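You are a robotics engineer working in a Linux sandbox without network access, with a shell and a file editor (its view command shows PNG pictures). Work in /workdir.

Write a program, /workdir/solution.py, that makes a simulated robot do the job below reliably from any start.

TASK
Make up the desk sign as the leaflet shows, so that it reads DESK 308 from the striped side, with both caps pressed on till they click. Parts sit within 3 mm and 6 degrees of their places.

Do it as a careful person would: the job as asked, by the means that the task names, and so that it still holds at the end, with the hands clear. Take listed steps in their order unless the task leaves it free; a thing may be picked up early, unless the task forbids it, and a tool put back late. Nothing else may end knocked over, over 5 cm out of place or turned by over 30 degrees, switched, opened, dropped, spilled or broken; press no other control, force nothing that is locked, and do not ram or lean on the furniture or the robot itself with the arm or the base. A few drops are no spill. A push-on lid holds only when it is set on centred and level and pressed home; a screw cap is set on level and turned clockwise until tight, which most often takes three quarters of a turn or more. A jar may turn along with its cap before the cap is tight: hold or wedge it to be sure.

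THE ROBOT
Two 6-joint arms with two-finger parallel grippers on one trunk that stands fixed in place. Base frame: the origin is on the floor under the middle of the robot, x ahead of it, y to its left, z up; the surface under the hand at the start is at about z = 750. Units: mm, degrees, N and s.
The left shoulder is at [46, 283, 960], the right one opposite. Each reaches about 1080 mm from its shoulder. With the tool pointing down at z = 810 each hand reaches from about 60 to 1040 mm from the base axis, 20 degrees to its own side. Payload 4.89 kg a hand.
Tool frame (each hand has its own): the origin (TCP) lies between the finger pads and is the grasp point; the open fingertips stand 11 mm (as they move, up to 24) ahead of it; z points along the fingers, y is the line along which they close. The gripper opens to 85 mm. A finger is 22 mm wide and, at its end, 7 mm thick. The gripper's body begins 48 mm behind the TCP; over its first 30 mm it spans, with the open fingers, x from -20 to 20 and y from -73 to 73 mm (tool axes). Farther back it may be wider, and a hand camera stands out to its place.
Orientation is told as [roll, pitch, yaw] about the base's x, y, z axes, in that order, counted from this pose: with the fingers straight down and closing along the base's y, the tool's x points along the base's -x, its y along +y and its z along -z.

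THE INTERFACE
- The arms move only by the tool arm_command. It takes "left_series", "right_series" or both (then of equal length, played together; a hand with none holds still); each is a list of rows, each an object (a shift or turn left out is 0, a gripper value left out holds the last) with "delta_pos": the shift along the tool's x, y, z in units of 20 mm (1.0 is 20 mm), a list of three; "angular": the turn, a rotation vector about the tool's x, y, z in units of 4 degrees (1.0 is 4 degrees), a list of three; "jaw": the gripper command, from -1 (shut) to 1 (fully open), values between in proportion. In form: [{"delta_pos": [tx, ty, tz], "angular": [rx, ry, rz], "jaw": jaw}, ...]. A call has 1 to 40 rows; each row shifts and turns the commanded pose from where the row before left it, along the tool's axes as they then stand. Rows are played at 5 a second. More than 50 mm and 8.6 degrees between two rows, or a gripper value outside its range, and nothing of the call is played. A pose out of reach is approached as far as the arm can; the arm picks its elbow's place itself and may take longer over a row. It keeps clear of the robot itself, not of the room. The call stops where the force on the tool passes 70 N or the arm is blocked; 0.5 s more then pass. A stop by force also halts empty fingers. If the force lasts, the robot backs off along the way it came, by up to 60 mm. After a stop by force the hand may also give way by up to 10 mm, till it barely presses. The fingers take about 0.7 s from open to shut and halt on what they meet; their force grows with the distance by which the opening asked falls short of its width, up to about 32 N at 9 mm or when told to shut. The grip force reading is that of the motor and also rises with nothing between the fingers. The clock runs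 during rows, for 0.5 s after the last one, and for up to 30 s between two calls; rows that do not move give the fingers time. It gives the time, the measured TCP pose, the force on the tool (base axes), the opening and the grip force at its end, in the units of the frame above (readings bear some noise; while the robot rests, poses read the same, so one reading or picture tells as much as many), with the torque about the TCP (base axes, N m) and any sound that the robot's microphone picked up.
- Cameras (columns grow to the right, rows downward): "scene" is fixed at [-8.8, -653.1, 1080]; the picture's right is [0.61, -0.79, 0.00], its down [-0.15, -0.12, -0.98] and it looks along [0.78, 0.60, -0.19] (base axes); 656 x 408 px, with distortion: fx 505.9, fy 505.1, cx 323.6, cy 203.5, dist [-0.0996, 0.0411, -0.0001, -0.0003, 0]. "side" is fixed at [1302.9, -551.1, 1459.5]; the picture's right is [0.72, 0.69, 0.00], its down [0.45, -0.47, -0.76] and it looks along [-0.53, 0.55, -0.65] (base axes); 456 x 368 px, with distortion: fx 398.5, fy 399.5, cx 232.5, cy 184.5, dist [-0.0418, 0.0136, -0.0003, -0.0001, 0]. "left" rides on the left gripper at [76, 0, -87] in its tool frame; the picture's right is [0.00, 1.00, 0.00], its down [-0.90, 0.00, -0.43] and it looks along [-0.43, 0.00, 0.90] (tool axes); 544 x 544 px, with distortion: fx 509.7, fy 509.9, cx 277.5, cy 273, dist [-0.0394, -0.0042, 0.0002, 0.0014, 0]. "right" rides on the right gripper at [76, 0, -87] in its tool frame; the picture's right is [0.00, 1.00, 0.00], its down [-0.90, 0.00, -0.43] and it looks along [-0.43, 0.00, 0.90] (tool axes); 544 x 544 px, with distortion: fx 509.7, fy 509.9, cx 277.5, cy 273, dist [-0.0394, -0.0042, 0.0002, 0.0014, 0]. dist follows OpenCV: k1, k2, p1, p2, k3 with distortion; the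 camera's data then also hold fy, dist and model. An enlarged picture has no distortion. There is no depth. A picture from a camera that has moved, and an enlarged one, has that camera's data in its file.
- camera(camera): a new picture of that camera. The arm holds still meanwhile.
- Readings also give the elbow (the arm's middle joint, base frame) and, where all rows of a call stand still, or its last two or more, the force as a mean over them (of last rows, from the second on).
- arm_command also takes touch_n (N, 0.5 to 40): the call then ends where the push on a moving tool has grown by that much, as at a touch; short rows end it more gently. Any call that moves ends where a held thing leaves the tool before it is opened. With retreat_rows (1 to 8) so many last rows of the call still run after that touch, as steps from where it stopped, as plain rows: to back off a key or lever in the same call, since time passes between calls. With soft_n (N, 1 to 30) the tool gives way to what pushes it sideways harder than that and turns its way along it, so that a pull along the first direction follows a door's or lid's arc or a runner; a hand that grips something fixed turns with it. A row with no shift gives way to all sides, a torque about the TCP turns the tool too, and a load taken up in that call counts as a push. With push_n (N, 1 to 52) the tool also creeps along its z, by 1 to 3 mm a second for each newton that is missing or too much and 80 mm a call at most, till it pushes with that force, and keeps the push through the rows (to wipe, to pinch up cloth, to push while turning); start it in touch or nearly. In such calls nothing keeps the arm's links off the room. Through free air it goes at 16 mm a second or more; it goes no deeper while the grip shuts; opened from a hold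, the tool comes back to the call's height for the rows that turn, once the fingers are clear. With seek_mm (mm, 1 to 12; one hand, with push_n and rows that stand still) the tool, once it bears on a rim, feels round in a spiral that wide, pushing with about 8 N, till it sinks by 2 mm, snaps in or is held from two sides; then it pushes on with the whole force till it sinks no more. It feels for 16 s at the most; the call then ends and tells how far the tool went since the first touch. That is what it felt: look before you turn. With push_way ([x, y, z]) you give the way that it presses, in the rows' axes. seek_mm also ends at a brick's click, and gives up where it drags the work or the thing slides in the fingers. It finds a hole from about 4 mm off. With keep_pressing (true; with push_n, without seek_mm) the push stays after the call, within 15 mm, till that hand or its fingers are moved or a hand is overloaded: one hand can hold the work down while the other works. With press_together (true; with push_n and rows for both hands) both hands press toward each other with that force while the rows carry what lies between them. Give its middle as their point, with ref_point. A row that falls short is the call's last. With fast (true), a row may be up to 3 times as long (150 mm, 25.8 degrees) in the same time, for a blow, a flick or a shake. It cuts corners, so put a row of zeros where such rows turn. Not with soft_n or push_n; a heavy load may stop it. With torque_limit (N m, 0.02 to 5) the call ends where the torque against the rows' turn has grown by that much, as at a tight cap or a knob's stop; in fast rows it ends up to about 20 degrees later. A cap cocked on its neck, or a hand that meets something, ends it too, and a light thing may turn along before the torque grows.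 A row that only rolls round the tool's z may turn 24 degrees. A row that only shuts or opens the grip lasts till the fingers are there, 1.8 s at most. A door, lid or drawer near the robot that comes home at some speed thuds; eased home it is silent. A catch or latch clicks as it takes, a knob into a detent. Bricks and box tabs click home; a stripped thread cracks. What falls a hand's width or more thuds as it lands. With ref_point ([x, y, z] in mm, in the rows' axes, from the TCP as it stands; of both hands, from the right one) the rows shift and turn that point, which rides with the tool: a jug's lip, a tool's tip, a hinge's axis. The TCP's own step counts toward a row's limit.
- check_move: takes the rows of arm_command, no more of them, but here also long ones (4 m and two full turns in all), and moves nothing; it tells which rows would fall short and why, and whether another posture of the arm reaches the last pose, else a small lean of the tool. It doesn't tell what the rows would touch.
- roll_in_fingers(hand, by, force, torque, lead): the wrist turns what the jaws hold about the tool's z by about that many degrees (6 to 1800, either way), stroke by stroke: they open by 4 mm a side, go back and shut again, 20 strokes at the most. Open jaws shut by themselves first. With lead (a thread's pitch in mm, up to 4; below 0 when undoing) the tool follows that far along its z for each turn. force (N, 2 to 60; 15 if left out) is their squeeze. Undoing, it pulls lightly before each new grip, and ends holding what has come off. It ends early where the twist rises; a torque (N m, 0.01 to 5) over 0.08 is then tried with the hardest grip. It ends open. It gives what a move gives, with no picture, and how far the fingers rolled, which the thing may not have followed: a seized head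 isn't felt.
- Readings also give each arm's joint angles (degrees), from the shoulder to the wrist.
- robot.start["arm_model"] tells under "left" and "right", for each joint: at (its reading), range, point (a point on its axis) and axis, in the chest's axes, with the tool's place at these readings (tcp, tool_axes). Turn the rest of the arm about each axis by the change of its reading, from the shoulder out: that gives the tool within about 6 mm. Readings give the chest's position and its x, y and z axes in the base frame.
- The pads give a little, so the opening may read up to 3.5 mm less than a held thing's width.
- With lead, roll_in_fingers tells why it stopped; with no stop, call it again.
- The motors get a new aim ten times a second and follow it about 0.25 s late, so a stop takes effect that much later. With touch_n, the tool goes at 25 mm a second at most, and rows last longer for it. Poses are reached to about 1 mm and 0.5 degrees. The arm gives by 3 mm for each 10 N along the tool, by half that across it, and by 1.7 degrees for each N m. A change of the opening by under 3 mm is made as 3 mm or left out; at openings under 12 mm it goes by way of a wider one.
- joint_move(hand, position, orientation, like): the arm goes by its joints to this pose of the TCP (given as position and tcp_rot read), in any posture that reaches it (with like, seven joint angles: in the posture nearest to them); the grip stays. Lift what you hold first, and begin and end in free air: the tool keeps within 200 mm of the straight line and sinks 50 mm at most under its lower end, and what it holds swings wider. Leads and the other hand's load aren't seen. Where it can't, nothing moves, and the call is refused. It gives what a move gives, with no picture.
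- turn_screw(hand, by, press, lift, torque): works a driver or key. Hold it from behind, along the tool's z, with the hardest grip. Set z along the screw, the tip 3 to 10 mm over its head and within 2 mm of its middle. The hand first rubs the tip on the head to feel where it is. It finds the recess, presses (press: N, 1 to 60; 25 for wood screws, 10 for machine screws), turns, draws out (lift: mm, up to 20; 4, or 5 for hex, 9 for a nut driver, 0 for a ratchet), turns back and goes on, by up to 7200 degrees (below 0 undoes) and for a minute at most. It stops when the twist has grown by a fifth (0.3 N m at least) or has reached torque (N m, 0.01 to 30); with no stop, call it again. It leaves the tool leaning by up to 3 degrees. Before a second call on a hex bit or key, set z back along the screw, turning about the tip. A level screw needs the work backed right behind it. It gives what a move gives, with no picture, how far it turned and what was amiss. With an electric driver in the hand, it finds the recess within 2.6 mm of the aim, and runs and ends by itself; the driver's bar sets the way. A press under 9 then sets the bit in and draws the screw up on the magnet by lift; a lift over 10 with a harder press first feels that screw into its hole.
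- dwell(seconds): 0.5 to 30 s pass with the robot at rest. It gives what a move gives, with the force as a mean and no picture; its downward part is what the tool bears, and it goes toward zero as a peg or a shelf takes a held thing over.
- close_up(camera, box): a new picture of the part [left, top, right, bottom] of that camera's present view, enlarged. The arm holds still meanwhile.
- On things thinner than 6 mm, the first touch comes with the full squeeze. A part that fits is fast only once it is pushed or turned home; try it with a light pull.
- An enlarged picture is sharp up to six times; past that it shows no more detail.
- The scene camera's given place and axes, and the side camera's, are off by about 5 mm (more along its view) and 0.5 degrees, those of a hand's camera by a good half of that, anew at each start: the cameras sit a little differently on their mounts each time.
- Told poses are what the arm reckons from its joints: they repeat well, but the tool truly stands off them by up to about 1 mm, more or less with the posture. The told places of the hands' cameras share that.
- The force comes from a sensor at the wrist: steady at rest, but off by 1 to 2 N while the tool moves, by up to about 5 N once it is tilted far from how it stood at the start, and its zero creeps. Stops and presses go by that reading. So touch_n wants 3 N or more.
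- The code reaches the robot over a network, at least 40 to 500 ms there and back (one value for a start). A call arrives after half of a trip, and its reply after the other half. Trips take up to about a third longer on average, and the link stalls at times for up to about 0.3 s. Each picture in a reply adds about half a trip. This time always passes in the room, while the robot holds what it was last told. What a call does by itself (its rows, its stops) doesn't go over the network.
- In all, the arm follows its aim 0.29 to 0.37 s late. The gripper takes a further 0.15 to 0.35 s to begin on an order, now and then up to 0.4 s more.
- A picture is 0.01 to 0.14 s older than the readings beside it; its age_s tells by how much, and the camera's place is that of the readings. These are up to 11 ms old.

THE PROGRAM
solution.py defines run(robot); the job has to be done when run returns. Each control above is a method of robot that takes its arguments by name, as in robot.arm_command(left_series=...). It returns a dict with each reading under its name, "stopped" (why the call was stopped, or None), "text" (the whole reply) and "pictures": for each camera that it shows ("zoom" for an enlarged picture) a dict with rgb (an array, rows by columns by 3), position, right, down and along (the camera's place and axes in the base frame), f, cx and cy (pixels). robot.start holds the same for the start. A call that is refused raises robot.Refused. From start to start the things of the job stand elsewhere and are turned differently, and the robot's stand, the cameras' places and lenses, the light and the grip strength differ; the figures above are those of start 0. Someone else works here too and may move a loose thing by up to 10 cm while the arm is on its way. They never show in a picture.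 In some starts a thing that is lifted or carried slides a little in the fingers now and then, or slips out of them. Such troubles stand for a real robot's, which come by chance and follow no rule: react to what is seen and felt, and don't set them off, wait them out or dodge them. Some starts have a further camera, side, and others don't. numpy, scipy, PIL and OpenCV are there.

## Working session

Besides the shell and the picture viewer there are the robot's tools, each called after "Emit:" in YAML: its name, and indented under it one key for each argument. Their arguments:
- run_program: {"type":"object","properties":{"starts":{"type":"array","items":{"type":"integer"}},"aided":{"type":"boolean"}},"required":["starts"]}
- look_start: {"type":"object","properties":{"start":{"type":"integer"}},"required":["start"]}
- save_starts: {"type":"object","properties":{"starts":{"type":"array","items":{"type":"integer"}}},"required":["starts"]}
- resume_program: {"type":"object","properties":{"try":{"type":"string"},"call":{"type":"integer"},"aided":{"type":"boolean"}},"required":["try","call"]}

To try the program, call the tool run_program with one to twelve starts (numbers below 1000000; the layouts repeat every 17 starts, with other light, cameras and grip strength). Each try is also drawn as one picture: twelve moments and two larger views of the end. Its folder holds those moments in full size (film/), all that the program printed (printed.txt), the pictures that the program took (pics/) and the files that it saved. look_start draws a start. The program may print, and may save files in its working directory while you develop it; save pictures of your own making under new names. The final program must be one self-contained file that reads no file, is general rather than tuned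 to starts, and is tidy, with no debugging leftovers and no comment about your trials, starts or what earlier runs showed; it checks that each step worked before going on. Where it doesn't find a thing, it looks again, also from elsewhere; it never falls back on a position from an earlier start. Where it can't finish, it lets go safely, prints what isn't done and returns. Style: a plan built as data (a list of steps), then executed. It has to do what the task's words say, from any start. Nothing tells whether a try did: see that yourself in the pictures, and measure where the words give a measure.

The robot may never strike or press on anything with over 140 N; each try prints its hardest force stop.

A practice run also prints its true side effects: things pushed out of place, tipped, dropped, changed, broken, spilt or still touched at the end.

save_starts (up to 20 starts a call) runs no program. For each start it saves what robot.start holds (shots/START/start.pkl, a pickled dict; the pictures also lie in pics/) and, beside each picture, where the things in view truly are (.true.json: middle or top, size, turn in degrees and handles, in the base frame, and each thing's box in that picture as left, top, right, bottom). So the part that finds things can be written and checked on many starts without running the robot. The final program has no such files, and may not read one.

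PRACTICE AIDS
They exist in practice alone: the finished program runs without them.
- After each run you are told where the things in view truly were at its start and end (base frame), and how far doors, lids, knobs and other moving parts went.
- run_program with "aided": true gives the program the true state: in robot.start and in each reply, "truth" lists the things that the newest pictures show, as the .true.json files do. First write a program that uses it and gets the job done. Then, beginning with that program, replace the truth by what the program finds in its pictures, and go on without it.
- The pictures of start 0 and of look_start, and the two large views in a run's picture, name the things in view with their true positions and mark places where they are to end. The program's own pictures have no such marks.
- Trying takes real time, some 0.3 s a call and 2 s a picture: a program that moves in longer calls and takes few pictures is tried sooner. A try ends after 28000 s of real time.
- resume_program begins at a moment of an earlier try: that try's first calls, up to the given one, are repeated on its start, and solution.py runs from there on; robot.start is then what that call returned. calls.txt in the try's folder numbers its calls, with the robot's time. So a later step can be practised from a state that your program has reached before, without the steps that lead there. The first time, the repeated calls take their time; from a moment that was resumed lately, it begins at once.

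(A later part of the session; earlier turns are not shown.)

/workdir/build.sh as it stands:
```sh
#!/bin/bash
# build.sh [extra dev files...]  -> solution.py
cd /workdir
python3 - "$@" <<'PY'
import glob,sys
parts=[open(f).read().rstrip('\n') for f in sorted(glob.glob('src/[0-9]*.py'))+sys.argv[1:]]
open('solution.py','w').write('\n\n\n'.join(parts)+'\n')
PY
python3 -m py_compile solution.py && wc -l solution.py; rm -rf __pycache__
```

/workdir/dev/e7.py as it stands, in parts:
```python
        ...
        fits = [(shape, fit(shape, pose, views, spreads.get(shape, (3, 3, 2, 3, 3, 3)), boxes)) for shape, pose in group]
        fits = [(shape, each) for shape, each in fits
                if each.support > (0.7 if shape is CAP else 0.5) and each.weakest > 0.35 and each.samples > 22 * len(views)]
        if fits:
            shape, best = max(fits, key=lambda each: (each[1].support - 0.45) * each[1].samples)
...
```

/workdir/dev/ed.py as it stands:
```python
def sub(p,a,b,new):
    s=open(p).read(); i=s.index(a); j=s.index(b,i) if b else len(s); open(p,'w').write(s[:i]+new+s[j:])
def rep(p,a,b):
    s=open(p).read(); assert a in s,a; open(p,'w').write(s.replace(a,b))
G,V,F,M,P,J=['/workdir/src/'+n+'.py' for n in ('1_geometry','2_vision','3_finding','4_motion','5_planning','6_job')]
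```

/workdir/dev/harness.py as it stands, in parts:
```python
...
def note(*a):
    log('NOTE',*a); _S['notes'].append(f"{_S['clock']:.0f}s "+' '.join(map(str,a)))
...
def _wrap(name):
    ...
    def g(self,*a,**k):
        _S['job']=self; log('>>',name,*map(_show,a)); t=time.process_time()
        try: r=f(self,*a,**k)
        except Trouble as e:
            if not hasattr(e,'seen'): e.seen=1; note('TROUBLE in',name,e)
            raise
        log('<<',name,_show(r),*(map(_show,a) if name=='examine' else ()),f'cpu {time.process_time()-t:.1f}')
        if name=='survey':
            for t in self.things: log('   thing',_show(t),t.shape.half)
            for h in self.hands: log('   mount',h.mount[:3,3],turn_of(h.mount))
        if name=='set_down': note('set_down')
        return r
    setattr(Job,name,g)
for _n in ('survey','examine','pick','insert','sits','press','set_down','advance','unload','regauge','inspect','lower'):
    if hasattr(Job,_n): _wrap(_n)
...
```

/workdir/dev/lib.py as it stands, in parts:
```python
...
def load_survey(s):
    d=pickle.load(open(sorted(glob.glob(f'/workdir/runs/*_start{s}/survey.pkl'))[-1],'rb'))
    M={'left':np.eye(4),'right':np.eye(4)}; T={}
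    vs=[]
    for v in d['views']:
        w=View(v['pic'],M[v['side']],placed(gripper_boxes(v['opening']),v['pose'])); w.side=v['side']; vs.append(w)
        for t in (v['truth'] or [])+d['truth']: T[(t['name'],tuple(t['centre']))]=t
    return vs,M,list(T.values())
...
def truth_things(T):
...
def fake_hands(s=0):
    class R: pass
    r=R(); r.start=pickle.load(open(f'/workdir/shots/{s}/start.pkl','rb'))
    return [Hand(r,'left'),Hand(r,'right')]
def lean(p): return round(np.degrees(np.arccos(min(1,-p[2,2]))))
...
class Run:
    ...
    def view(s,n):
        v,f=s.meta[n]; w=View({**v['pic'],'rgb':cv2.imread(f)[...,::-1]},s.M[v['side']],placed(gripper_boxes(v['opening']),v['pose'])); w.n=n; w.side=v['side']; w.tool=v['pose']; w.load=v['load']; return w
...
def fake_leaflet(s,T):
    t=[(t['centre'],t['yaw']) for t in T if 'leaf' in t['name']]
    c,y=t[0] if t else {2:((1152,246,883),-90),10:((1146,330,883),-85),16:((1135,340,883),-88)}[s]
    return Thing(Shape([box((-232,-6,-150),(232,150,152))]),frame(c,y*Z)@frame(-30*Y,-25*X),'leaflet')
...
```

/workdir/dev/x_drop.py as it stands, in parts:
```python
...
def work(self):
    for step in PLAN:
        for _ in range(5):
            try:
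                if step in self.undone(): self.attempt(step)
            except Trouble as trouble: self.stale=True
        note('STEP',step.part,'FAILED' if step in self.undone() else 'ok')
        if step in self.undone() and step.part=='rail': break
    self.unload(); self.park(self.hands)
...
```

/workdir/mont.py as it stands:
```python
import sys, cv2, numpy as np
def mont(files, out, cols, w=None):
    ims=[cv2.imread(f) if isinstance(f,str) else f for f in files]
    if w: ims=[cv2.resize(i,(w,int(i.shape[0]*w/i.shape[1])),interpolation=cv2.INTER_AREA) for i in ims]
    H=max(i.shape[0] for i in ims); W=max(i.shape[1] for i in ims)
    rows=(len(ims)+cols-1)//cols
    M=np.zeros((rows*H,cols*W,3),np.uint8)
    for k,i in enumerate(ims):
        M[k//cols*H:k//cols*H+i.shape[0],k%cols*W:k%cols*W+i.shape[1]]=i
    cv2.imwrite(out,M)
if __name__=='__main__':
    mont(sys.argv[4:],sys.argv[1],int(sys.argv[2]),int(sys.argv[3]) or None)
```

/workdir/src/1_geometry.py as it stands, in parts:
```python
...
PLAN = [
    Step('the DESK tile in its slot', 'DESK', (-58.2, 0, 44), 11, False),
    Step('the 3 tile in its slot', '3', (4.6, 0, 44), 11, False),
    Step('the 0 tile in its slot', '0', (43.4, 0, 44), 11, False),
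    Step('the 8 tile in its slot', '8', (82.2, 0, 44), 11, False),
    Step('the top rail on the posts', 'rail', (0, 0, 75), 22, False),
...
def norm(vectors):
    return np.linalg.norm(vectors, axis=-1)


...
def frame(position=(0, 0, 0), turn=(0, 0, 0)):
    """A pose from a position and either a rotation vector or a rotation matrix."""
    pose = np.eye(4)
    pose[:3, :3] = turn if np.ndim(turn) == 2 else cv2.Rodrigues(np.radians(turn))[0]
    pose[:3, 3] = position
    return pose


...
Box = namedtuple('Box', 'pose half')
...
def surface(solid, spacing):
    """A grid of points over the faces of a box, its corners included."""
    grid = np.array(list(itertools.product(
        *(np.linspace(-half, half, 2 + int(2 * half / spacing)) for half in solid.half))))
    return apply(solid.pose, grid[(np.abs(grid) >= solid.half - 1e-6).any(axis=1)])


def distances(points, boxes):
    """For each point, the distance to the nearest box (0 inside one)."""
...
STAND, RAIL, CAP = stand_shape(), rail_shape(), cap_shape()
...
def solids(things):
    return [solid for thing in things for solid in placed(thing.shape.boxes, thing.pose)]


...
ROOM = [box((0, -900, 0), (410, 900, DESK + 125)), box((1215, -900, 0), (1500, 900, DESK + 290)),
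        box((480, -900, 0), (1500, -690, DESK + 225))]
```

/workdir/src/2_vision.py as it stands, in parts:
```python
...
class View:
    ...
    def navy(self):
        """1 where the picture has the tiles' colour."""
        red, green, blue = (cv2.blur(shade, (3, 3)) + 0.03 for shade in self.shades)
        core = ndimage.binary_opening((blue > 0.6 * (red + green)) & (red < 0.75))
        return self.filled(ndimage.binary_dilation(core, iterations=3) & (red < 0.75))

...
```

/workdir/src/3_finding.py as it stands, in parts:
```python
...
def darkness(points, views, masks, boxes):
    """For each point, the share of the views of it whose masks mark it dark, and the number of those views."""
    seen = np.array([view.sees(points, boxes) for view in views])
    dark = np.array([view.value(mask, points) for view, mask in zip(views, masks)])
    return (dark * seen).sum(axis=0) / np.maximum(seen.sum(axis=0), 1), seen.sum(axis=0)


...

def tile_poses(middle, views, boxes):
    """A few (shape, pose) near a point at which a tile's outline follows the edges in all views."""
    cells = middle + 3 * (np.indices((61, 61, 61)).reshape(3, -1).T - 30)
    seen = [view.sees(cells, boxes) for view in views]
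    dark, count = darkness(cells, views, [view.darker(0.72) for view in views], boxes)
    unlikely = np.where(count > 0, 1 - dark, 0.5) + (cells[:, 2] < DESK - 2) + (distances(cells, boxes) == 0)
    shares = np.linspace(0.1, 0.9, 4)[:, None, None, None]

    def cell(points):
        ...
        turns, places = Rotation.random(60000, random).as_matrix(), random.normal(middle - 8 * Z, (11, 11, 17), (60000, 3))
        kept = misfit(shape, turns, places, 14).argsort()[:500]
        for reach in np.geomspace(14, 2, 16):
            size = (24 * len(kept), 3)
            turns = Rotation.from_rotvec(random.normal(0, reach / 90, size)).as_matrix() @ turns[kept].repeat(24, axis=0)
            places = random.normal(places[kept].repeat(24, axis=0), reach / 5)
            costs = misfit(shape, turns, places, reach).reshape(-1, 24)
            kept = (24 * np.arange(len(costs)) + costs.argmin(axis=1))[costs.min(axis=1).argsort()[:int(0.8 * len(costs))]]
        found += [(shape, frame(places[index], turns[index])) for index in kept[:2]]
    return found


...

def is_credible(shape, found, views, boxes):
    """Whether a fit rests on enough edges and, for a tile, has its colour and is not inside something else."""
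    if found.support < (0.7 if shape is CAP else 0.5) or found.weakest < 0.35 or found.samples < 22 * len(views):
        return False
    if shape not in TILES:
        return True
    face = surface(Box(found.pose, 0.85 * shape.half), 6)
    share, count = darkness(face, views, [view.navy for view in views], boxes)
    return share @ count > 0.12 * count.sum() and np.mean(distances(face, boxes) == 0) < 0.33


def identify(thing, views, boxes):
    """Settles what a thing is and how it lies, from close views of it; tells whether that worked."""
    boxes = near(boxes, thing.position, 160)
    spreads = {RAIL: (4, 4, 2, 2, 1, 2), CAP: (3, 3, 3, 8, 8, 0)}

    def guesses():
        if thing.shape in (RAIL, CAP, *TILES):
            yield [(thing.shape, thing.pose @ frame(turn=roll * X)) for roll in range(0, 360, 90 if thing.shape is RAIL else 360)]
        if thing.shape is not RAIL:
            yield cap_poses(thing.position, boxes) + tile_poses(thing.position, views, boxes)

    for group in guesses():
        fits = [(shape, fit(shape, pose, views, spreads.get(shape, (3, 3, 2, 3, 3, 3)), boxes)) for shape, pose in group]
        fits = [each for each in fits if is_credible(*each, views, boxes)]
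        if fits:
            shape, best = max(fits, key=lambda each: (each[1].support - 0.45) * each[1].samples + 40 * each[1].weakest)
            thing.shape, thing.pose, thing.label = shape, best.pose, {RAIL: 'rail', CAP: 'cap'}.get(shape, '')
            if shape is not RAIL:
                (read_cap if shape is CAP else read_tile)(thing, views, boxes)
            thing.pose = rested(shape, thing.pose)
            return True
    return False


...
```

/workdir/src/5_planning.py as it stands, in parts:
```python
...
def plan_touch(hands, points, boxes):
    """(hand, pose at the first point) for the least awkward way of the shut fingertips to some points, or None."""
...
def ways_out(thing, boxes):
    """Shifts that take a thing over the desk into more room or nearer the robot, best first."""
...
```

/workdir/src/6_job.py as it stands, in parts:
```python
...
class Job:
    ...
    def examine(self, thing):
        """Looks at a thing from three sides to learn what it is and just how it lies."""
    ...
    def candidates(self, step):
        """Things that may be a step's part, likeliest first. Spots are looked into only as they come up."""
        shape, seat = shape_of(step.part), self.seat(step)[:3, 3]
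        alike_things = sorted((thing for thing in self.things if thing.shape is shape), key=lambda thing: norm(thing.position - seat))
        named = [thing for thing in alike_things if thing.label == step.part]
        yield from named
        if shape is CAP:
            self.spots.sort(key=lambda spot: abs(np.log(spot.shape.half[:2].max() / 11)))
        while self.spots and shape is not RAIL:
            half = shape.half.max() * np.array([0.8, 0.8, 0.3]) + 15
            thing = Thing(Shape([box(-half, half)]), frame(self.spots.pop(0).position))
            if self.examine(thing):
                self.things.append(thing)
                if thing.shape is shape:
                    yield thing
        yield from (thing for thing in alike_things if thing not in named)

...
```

```bash
cd /workdir/dev && cat > e9.py <<'E'
from ed import *
sub(F,'def is_credible(','def identify(','')
rep(F,'''        fits = [each for each in fits if is_credible(*each, views, boxes)]
''','''        fits = [(shape, each) for shape, each in fits
                if each.support > (0.7 if shape is CAP else 0.5) and each.weakest > 0.35 and each.samples > 22 * len(views)]
''')
rep(F,'''for index in kept[:2]]
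    return found
''','''for index in kept[:2]]
    return [each for each in found if may_be_tile(*each, views, boxes)]
''')
rep(F,'''def tile_poses(''','''def may_be_tile(shape, pose, views, boxes):
    """Whether a tile at this pose would be mostly outside the boxes, where the views show some navy."""
    faces = surface(Box(pose, 0.85 * shape.half), 6)
    share, count = darkness(faces, views, [view.navy for view in views], boxes)
    return share @ count > 0.17 * count.sum() and np.mean(distances(faces, boxes) == 0) < 0.33


def tile_poses(''')
rep(J,'''        alike_things = sorted((thing for thing in self.things if thing.shape is shape), key=lambda thing: norm(thing.position - seat))
        named = [thing for thing in alike_things if thing.label == step.part]
        yield from named
''','''        kin = [thing for thing in self.things if thing.shape is shape]
        kin.sort(key=lambda thing: (not thing.label, norm(thing.position - seat)))
        others = [thing for thing in kin if thing.label not in (step.part, '')]
        yield from (thing for thing in kin if thing not in others)
''')
rep(J,'            if self.examine(thing):\n                self.things.append','            if self.examine(thing) and self.examine(thing):\n                self.things.append')
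rep(J,'        yield from (thing for thing in alike_things if thing not in named)','        yield from others')
rep('harness.py',"'inspect','lower')","'inspect','lower','show','hand_over','drag','grasp')")
rep('harness.py',"if name=='set_down': note('set_down')","if name in ('set_down','hand_over','drag'): note(name)")
E
python3 e9.py; sed -i 's/for _ in range(5)/for _ in range(6)/' x_drop.py; cd ..; ./build.sh dev/x_drop.py dev/harness.py; cd dev; cat > t24.py <<'E'
from lib import *
import time
H=fake_hands()
for s,lab,pose in ((12,'DESK',frame((843.8,-20.4,758.9),-75*X)),(13,'0',frame((937,22,761),94*Z)@frame(turn=-72*X)),(13,'0',frame((937,22,761),94*Z)@frame(turn=72*X)),(13,'rail',frame((826,-32,757),91*Z))):
    vs,M,T=load_survey(s); th=truth_things(T)+[fake_leaflet(s,T)]; S=[t for t in th if t.label=='stand'][0]
    for st in PLAN:
        t=[t for t in th if t.label==st.part][0]
        if st.part==lab: break
        t.pose=S.pose@frame(st.seat)
    t.pose=pose; B=ROOM+solids(o for o in th if o is not t); t0=time.time()
    top = t.position + (t.shape.half / np.maximum(np.abs(t.pose[2, :3]), 0.01)).min() * Z
    for sh in ways_out(t,B):
        r=plan_touch(H,np.linspace(top,top+sh,3)+8*Z,B); print(lab,sh.round(),r and (r[0].side,lean(r[1])),round(time.time()-t0,1))
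        if r: break
E
python3 t24.py
```

```text
1821 solution.py
DESK [-42. -42.   0.] ('right', 0) 1.2
0 [ 42. -42.   0.] ('right', 24) 1.2
rail [ -0. -30.   0.] ('right', 0) 1.2
```

```bash
cd /workdir && wc -l src/*.py && cat src/1_geometry.py src/2_vision.py
```

```text
  285 src/1_geometry.py
  229 src/2_vision.py
  330 src/3_finding.py
  263 src/4_motion.py
  170 src/5_planning.py
  425 src/6_job.py
 1702 total
"""Makes up the desk sign: DESK 3 0 8 into the stand, the top rail over the pins, both caps pressed home.

Everything is found with the hand cameras, by fitting the parts' edges to the pictures. Lengths are
in mm, angles in degrees and forces in N; a pose is a 4 x 4 matrix. In a part's own axes x runs along
the text, z is up, and the printed or striped side faces -y.
"""
import functools
import itertools
from collections import namedtuple
from dataclasses import dataclass, field

import cv2
import numpy as np
from scipy import ndimage
from scipy.optimize import least_squares
from scipy.spatial.transform import Rotation

# ---------------------------------------------------------------------------------------------------
# The plan
# ---------------------------------------------------------------------------------------------------

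# seat: the part's middle in the stand's axes; depth: how far it goes into its slot or onto its pin.
Step = namedtuple('Step', 'name part seat depth clicks')

PLAN = [
    Step('the DESK tile in its slot', 'DESK', (-58.2, 0, 44), 11, False),
    Step('the 3 tile in its slot', '3', (4.6, 0, 44), 11, False),
    Step('the 0 tile in its slot', '0', (43.4, 0, 44), 11, False),
    Step('the 8 tile in its slot', '8', (82.2, 0, 44), 11, False),
    Step('the top rail on the posts', 'rail', (0, 0, 75), 22, False),
    Step('the left cap pressed on', 'cap', (-110, 0, 89.75), 8, True),
    Step('the right cap pressed on', 'cap', (110, 0, 89.75), 8, True),
]

DESK = 750.0


class Trouble(Exception):
    """Something did not go as expected; the desk has to be looked over again."""


# ---------------------------------------------------------------------------------------------------
# Geometry
# ---------------------------------------------------------------------------------------------------

X, Y, Z = np.eye(3)


def norm(vectors):
    return np.linalg.norm(vectors, axis=-1)


def unit(vectors):
    return vectors / np.maximum(norm(vectors), 1e-9)[..., None]


def frame(position=(0, 0, 0), turn=(0, 0, 0)):
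    """A pose from a position and either a rotation vector or a rotation matrix."""
    pose = np.eye(4)
    pose[:3, :3] = turn if np.ndim(turn) == 2 else cv2.Rodrigues(np.radians(turn))[0]
    pose[:3, 3] = position
    return pose


def inverse(pose):
    return frame(-pose[:3, 3] @ pose[:3, :3], pose[:3, :3].T)


def apply(pose, points):
    return np.asarray(points) @ pose[:3, :3].T + pose[:3, 3]


def shifted(pose, shift):
    return frame(pose[:3, 3] + shift, pose[:3, :3])


def turned(pose, turn, about):
    return frame(about, turn) @ shifted(pose, -np.asarray(about))


def turn_of(pose):
    return Rotation.from_matrix(pose[:3, :3]).as_rotvec(degrees=True)


def bearing(vector):
    return np.degrees(np.arctan2(vector[1], vector[0]))


Box = namedtuple('Box', 'pose half')


def box(corner, opposite):
    return Box(frame(np.add(corner, opposite) / 2), np.abs(np.subtract(opposite, corner)) / 2)


def placed(boxes, pose):
    return [Box(pose @ each.pose, each.half) for each in boxes]


def surface(solid, spacing):
    """A grid of points over the faces of a box, its corners included."""
    grid = np.array(list(itertools.product(
        *(np.linspace(-half, half, 2 + int(2 * half / spacing)) for half in solid.half))))
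    return apply(solid.pose, grid[(np.abs(grid) >= solid.half - 1e-6).any(axis=1)])


def distances(points, boxes):
    """For each point, the distance to the nearest box (0 inside one)."""
    nearest = np.full(len(points), np.inf)
    for pose, half in boxes:
        outside = np.abs((points - pose[:3, 3]) @ pose[:3, :3]) - half
        nearest = np.minimum(nearest, norm(np.maximum(outside, 0)))
    return nearest


def near(boxes, point, reach):
    return [solid for solid in boxes if distances(point[None], [solid])[0] < reach]


def hidden(points, eye, boxes, inset=0.0):
    """For each point, whether a box lies between it and the eye."""
    covered = np.zeros(len(points), bool)
    for pose, half in boxes:
        start = (points - pose[:3, 3]) @ pose[:3, :3]
        way = (eye - points) @ pose[:3, :3] + 1e-9
        near, far = (inset - half - start) / way, (half - inset - start) / way
        enter, leave = np.minimum(near, far).max(axis=1), np.maximum(near, far).min(axis=1)
        covered |= (enter < leave) & (leave > 0) & (enter < 1)
    return covered


# ---------------------------------------------------------------------------------------------------
# The shapes of the things
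# ---------------------------------------------------------------------------------------------------

def line(start, end, spacing, dark=None):
    """Samples of an edge, as rows of: point, direction, way to its dark side (zero if not known)."""
    start, end = np.array(start, float), np.array(end, float)
    count = max(1, round(norm(end - start) / spacing))
    points = start + (np.arange(count)[:, None] + 0.5) / count * (end - start)
    inward = 0 * points if dark is None else unit(dark - points)
    return np.hstack([points, np.tile(unit(end - start), (count, 1)), inward])


def loop(corners, dark=False):
    """Samples round a closed outline; short sides are sampled more densely than long ones."""
    corners = np.array(corners, float)
    return np.vstack([line(a, b, np.clip(norm(b - a) / 14, 0.9, 6), corners.mean(axis=0) if dark else None)
                      for a, b in zip(corners, np.roll(corners, 1, axis=0))])


def rectangle(x0, x1, y0, y1, z, dark=False):
    return loop([(x0, y0, z), (x1, y0, z), (x1, y1, z), (x0, y1, z)], dark)


def ring(middle, radius, count):
    angles = np.arange(count) * 2 * np.pi / count
    return middle + radius * np.stack([np.cos(angles), np.sin(angles), 0 * angles], axis=1)


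def creases(solid, inset):
    """Samples of the twelve edges of a box."""
    x, y, z = solid.half - inset
    rows = [rectangle(-x, x, -y, y, level) for level in (-z, z)]
    rows += [line((a, b, -z), (a, b, z), z / 6) for a in (-x, x) for b in (-y, y)]
    return np.vstack(rows) + np.r_[solid.pose[:3, 3], np.zeros(6)]


@dataclass(eq=False)
class Shape:
    """A dark convex thing is known by the outline of its hull, any other by its marked edges."""
    boxes: list
    edges: np.ndarray = None
    hull: np.ndarray = None

    @property
    def half(self):
        return self.boxes[0].half

    def outline(self, camera):
        """Edge samples as seen by a camera whose pose is given in the shape's axes."""
        if self.hull is None:
            return self.edges
        seen = apply(inverse(camera), self.hull)
        flat = 1000 * seen[:, :2] / np.maximum(seen[:, 2:], 1)
        return loop(self.hull[cv2.convexHull(flat.astype(np.float32), returnPoints=False)[:, 0]], dark=True)


def stand_shape():
    posts = [box((side * 102, -8, 12), (side * 118, 8, 68)) for side in (-1, 1)]
    pins = [box((side * 107, -3, 68), (side * 113, 3, 90)) for side in (-1, 1)]
    edges = [rectangle(-118, 118, -31, -23, 12.2, dark=True)] + [creases(post, 0.15) for post in posts]
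    edges += [line((-102, y, 27), (102, y, 27), 8) for y in (-7.65, 7.65)]
    edges += [rectangle(a, b, -2.8, 2.8, 27) for a, b in ((-100.6, -15.8), (-13.8, 23), (25, 61.8), (63.8, 100.6))]
    return Shape([box((-128, -36, 0), (128, 36, 12)), box((-103, -8, 10), (103, 8, 27))] + posts + pins,
                 edges=np.vstack(edges))


def tile_shape(width):
    half = np.array([width / 2, 2.5, 28])
    corners = np.array(list(itertools.product((-1, 1), repeat=3)))
    return Shape([box(-half, half)], hull=np.vstack([corners * (half - 0.55 * (1 - axis)) for axis in (X, Y, Z)]))


def rail_shape():
    bar = box((-118, -8, -7), (118, 8, 7))
    holes = [loop(ring((x, 0, z), 3.35, 20), dark=True) for x in (-110, 110) for z in (-7, 7)]
    groove = [line((-100, y, -7), (100, y, -7), 5) for y in (-2.85, 2.85)]
    return Shape([bar], edges=np.vstack([creases(bar, 0.25)] + holes + groove))


def cap_shape():
    profile = ((7.9, -7.75), (7.9, 5.2), (7.4, 6.4), (4.5, 7.4), (1, 7.75))
    return Shape([box((-7.8, -7.8, -7.75), (7.8, 7.8, 7.75))],
                 hull=np.vstack([ring(z * Z, radius, 40) for radius, z in profile]))


def block_shape(length):
    wood = box((-length / 2, -24, 0), (length / 2, 24, 18))
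    return Shape([wood], edges=creases(wood, 0.3))


STAND, RAIL, CAP = stand_shape(), rail_shape(), cap_shape()
WORD_TILE, DIGIT_TILE = tile_shape(84), tile_shape(36)
TILES = (WORD_TILE, DIGIT_TILE)
STRIPE = box((-118, -31, 12), (118, -23, 12.4))
RAILED_STAND = Shape(STAND.boxes + placed(RAIL.boxes, frame(75 * Z)),
                     edges=np.vstack([STAND.edges, creases(placed(RAIL.boxes, frame(75 * Z))[0], 0.25)]))
BLOCK_SLOTS = {
    block_shape(210): ((-75, DIGIT_TILE), (0, WORD_TILE), (75, DIGIT_TILE)),
    block_shape(170): ((-55, DIGIT_TILE), (0, DIGIT_TILE), (55, DIGIT_TILE)),
}


def shape_of(part):
    return {'DESK': WORD_TILE, 'rail': RAIL, 'cap': CAP}.get(part, DIGIT_TILE)


@dataclass(eq=False)
class Thing:
    """label: what it is or what it reads, if that is known; holder: boxes round the hand that has it."""
    shape: Shape
    pose: np.ndarray
    label: str = ''
    holder: list = field(default_factory=list)

    @property
    def name(self):
        return f'{self.label} tile'.strip() if self.shape in TILES else self.label

    @property
    def position(self):
        return self.pose[:3, 3]

    @property
    def corners(self):
        return np.vstack([surface(solid, 1000) for solid in solids([self])])


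def solids(things):
    return [solid for thing in things for solid in placed(thing.shape.boxes, thing.pose)]


def fingertip(opening):
    """How far the fingertips stand ahead of the TCP."""
    return np.sqrt(57 ** 2 - (opening / 2 - 6) ** 2) - 33


def gripper_boxes(opening):
    """The gripper in its tool's axes, the two pads first."""
    gap, tip = opening / 2, fingertip(opening)
    finger = [(11, gap, gap + 7, tip - 37.5, tip), (8, gap + 7, gap + 13, tip - 40, tip - 6),
              (14, gap + 0.5, gap + 29, tip - 56, tip - 37), (19.5, min(gap + 1, 7), max(gap + 14, 20), -84, tip - 56),
              (6, 20, max(63, gap + 32), -94, tip - 50)]
    return ([box((-x, side * y0, z0), (x, side * y1, z1)) for x, y0, y1, z0, z1 in finger for side in (-1, 1)]
            + [box((-20, -42, -100), (20, 42, -48)), box((-38, -38, -190), (38, 38, -100)),
               box((-55, -17, -122), (-30, 17, -84))])


CAMERA = frame((76, 0, -87), np.array([[0, 1, 0], [-0.9025, 0, -0.4307], [-0.4307, 0, 0.9025]]).T)
CAMERA_BOX = Box(CAMERA @ frame((0, 0, -14)), np.array([15, 14, 14]))

# Where chair, partition and divider may be.
ROOM = [box((0, -900, 0), (410, 900, DESK + 125)), box((1215, -900, 0), (1500, 900, DESK + 290)),
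        box((480, -900, 0), (1500, -690, DESK + 225))]
# ---------------------------------------------------------------------------------------------------
# Pictures, and fitting shapes to them
# ---------------------------------------------------------------------------------------------------

class View:
    """An undistorted picture. mount, the true camera in the told camera's axes, is shared with the hand."""

    def __init__(self, picture, mount, blockers):
        axes = np.array([picture['right'], picture['down'], picture['along']]).T
        self.told = frame(picture['position'], Rotation.from_matrix(axes).as_matrix())
        self.mount, self.blockers = mount, blockers
        self.focal = picture['f']
        self.centre = np.array([picture['cx'], picture['cy']]) - 0.5
        self.rgb = np.asarray(picture['rgb'], np.float32)

    @property
    def camera(self):
        return self.told @ self.mount

    @property
    def eye(self):
        return self.camera[:3, 3]

    def scale(self, point):
        """Pixels to the mm at a point."""
        return self.focal / max((point - self.eye) @ self.camera[:3, 2], 30)

    def project(self, points, camera=None):
        seen = apply(inverse(self.camera if camera is None else camera), points)
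        return seen[..., :2] / np.maximum(seen[..., 2:], 1) * self.focal + self.centre

    def ray(self, pixels):
        flat = (np.asarray(pixels) - self.centre) / self.focal
        return unit(flat @ self.camera[:3, :2].T + self.camera[:3, 2])

    def ground(self, pixels, height):
        """Where the pixels' rays meet the level plane so far above the desk."""
        way = self.ray(pixels)
        return self.eye + way * (DESK + height - self.eye[2]) / np.minimum(way[..., 2:], -0.05)

    def beside(self, boxes, margin):
        """1 where the picture shows none of the boxes."""
        rows, columns = self.rgb.shape[:2]
        pixels = np.stack(np.meshgrid(np.arange(1.5, columns, 4), np.arange(1.5, rows, 4)), axis=-1)
        covered = hidden(self.eye + 2000 * self.ray(pixels).reshape(-1, 3), self.eye, boxes, -margin)
        return np.float32(cv2.resize(np.float32(covered).reshape(pixels.shape[:2]), (columns, rows)) < 0.1)

    def clear(self):
        """1 where the picture shows something else than the gripper or its own rim."""
        return np.pad(self.beside(self.blockers, 1.2)[3:-3, 3:-3], 3)

    def shades(self):
        """Red, green and blue as shares of the desk's."""
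        smooth = cv2.GaussianBlur(self.rgb, (0, 0), 0.8)
        return cv2.split(np.float32(smooth / np.percentile(smooth[self.clear > 0], 75, axis=0)))

    def filled(self, mask):
        """A mask with print and glints filled in."""
        patches = ndimage.label(~mask)[0]
        small = np.bincount(patches.ravel()) < 500 * self.scale(self.ground(self.centre, 20)) ** 2
        return np.float32(mask | small[patches]) * self.clear

    def darker(self, share):
        return self.filled(self.shades[0] < share)

    def dark(self):
        """1 where the picture is as dark as tiles and caps are."""
        return self.darker(0.52)

    def navy(self):
        """1 where the picture has the tiles' colour."""
        red, green, blue = (cv2.blur(shade, (3, 3)) + 0.03 for shade in self.shades)
        core = ndimage.binary_opening((blue > 0.6 * (red + green)) & (red < 0.75))
        return self.filled(ndimage.binary_dilation(core, iterations=3) & (red < 0.75))

    def rims(self):
        """For 16 directions, the pixels to the nearest edge at which something dark ends in that direction."""
        shade = np.log(cv2.GaussianBlur(self.shades[0], (0, 0), 0.8) + 0.1)
        right, down = (np.int16(1000 * cv2.Sobel(shade, cv2.CV_32F, *order)) for order in ((1, 0), (0, 1)))
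        edges = (cv2.Canny(right, down, 160, 360, L2gradient=True) > 0) & (cv2.erode(self.shades[0], np.ones((5, 5))) < 0.7)
        return np.stack([cv2.distanceTransform(np.uint8(~edges | (np.cos(np.arctan2(down, right) - angle) < 0.92)), cv2.DIST_L2, 3)
                         for angle in np.arange(16) * np.pi / 8])

    def sees(self, points, boxes=()):
        return (self.value(self.clear, points) > 0) & ~hidden(points, self.eye, boxes, 0.45)

    def value(self, image, points):
        """An image's values at the pixels that show the points."""
        pixels = np.clip(np.rint(self.project(points)), 0, np.array(image.shape[1::-1]) - 1).astype(int)
        return image[pixels[..., 1], pixels[..., 0]]

    def sample(self, pixels, image=None):
        """The picture's values (or another image's) at a two-dimensional array of pixels."""
        return cv2.remap(self.rgb if image is None else image, pixels.astype(np.float32), None,
                         cv2.INTER_LINEAR, borderMode=cv2.BORDER_REPLICATE)


def nudged(pose, change):
    """The pose after a small shift and turn in its own axes."""
    return pose @ frame(change[:3], change[3:])


class Trace:
    """How strong an edge the picture has at each distance across a shape's visible edges."""

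    STEP = 0.5
    FAINT = 0.018

    def __init__(self, view, shape, pose, reach, boxes):
        rows = shape.outline(inverse(pose) @ view.camera)
        own = placed(shape.boxes, pose) if shape.hull is None else []
        rows = rows[view.sees(apply(pose, rows[:, :3]), list(boxes) + own)]
        self.view, self.points = view, rows[:, :3]
        if not len(rows):
            return
        self.scale = view.scale(apply(pose, self.points.mean(axis=0)))
        self.pixels = view.project(apply(pose, self.points))
        along = unit(view.project(apply(pose, self.points + 0.1 * rows[:, 3:6])) - self.pixels)
        self.across = along[:, ::-1] * (1, -1)
        darker = np.sign(self.offsets(view.project(apply(pose, self.points + 0.1 * rows[:, 6:]))))
        self.slopes = np.stack([self.offsets(view.project(apply(nudged(pose, change), self.points))) / 0.1
                                for change in 0.1 * np.eye(6)], axis=1)

        self.middle = int((reach * self.scale + 5) / self.STEP)
        steps = np.arange(-self.middle, self.middle + 1) * self.STEP
        lines = self.pixels[:, None] + steps[:, None] * self.across[:, None]
        profile = np.mean([view.sample(lines + side * along[:, None]) for side in (-1.5, -0.5, 0.5, 1.5)], axis=0)
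        rise = ndimage.gaussian_filter1d(profile, 1.6, axis=1, order=1) / self.STEP
        rise /= profile.mean(axis=(1, 2), keepdims=True) + 40
        self.strength = np.sqrt((rise ** 2).mean(axis=2)) * (darker[:, None] * rise.sum(axis=2) <= 0)

    def offsets(self, pixels):
        return ((pixels - self.pixels) * self.across).sum(axis=1)

    def merit(self, changes, slack):
        """For each change of pose, how many samples come within slack (mm) of an edge."""
        clear = self.strength ** 2 / (self.strength ** 2 + (2.5 * self.FAINT) ** 2)
        width = 1 + 2 * int(slack * self.scale / self.STEP)
        clear = ndimage.uniform_filter1d(ndimage.maximum_filter1d(clear, width, axis=1), width, axis=1)
        index = np.rint(changes @ self.slopes.T / self.STEP + self.middle).astype(int)
        return clear[np.arange(len(clear)), np.clip(index, 0, 2 * self.middle)].sum(axis=1)

    def snap(self, slack):
        """Picks the edge that is strong and near for each sample; found is nan where there is none."""
        low, mid, high = self.strength[:, :-2], self.strength[:, 1:-1], self.strength[:, 2:]
        place = np.arange(1 - self.middle, self.middle) + (low - high) / np.minimum(2 * (low - 2 * mid + high), -1e-9)
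        away = place * self.STEP / max(slack * self.scale, 1.2)
        peaks = (mid > low) & (mid >= high) & (mid > self.FAINT) & (np.abs(away) < 2)
        best = np.arange(len(mid)), np.where(peaks, mid / (1 + away ** 2), 0).argmax(axis=1)
        self.found = np.where(peaks[best], place[best] * self.STEP, np.nan)
        return self

    def misses(self, pose, camera=None):
        """Pixels between the shape's edges at this pose and the edges found; nan where there is none."""
        return self.offsets(self.view.project(apply(pose, self.points), camera)) - self.found

    def hits(self, pose):
        return np.abs(self.misses(pose)) < max(0.9, 0.35 * self.scale)


def trace_all(views, shape, pose, reach, boxes):
    traces = [Trace(view, shape, pose, reach, boxes) for view in views]
    return [trace for trace in traces if len(trace.points) >= 8]


def solve(misses, spread):
    """The changes, each about as large as its spread, that bring the misses to zero, outliers aside."""
    spread = np.array(spread, float)
    free = np.eye(len(spread))[spread > 0] * spread

    def residuals(values):
        off = np.nan_to_num(np.concatenate(misses(values @ free))) / 0.5
        return np.r_[np.sign(off) * np.sqrt(np.log1p(off ** 2)), 2 * values]

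    def slopes(values):
        here = residuals(values)
        return np.stack([(residuals(values + step) - here) / 1e-4 for step in 1e-4 * np.eye(len(free))], axis=1)

    return least_squares(residuals, np.zeros(len(free)), slopes, max_nfev=30).x @ free


# support: the share of the visible edge samples that were found; weakest: the same for the worst-fixed direction.
Fit = namedtuple('Fit', 'pose support weakest samples traces', defaults=(0.0, 0.0, 0, ()))


def fit(shape, pose, views, spread, boxes=()):
    """Fits a shape to the views. spread: how far off the pose may be along and about its own axes."""
    spread = np.array(spread, float)
    lever = np.radians([norm(np.delete(shape.half, axis)) for axis in range(3)])
    doubt = max(spread[:3].max(), (spread[3:] * lever).max())
    random = np.random.default_rng(0)
    share = 1.0
    while share * doubt > 0.7:
        traces = trace_all(views, shape, pose, 2 * share * doubt, boxes)
        if not traces:
            return Fit(pose)
        changes = random.uniform(-share, share, (2500, 6)) * spread
        merit = sum(trace.merit(changes, share * doubt / 9) for trace in traces)
        pose = nudged(pose, changes[merit.argmax()])
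        share /= 3
    for slack in (0.6, 0.3):
        traces = [trace.snap(slack) for trace in trace_all(views, shape, pose, 2 * slack, boxes)]
        if not traces:
            return Fit(pose)
        pose = nudged(pose, solve(lambda change: [trace.misses(nudged(pose, change)) for trace in traces], spread))
    hits = np.concatenate([trace.hits(pose) for trace in traces])
    weight = unit(np.vstack([trace.slopes[:, :3] for trace in traces]))[:, spread[:3] >= 1] ** 2
    weakest = (hits @ weight / (weight.sum(axis=0) + 0.5)).min(initial=1.0)
    return Fit(pose, hits.mean(), weakest, len(hits), traces)


def calibrate(fits, mount):
    """Corrects a camera's mount so that fits of one level thing from several sides agree; gives its pose."""
    traces = [each.traces[0] for each in fits]
    pose = frame(np.r_[fits[0].pose[:2, 3], DESK], bearing(fits[0].pose[:3, 0]) * Z)

    def misses(change):
        return [trace.misses(nudged(pose, change[:6]), trace.view.told @ nudged(mount, change[6:])) for trace in traces]

    spread = np.array([20, 20, 0.3, 0, 0, 5, 4, 4, 6, 0.4, 0.4, 0.4])
    rough = solve(lambda change: [each / 12 for each in misses(change)], spread)
    change = rough + solve(lambda change: misses(rough + change), spread / 4)
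    mount[:] = nudged(mount, change[6:])
    return nudged(pose, change[:6])
```

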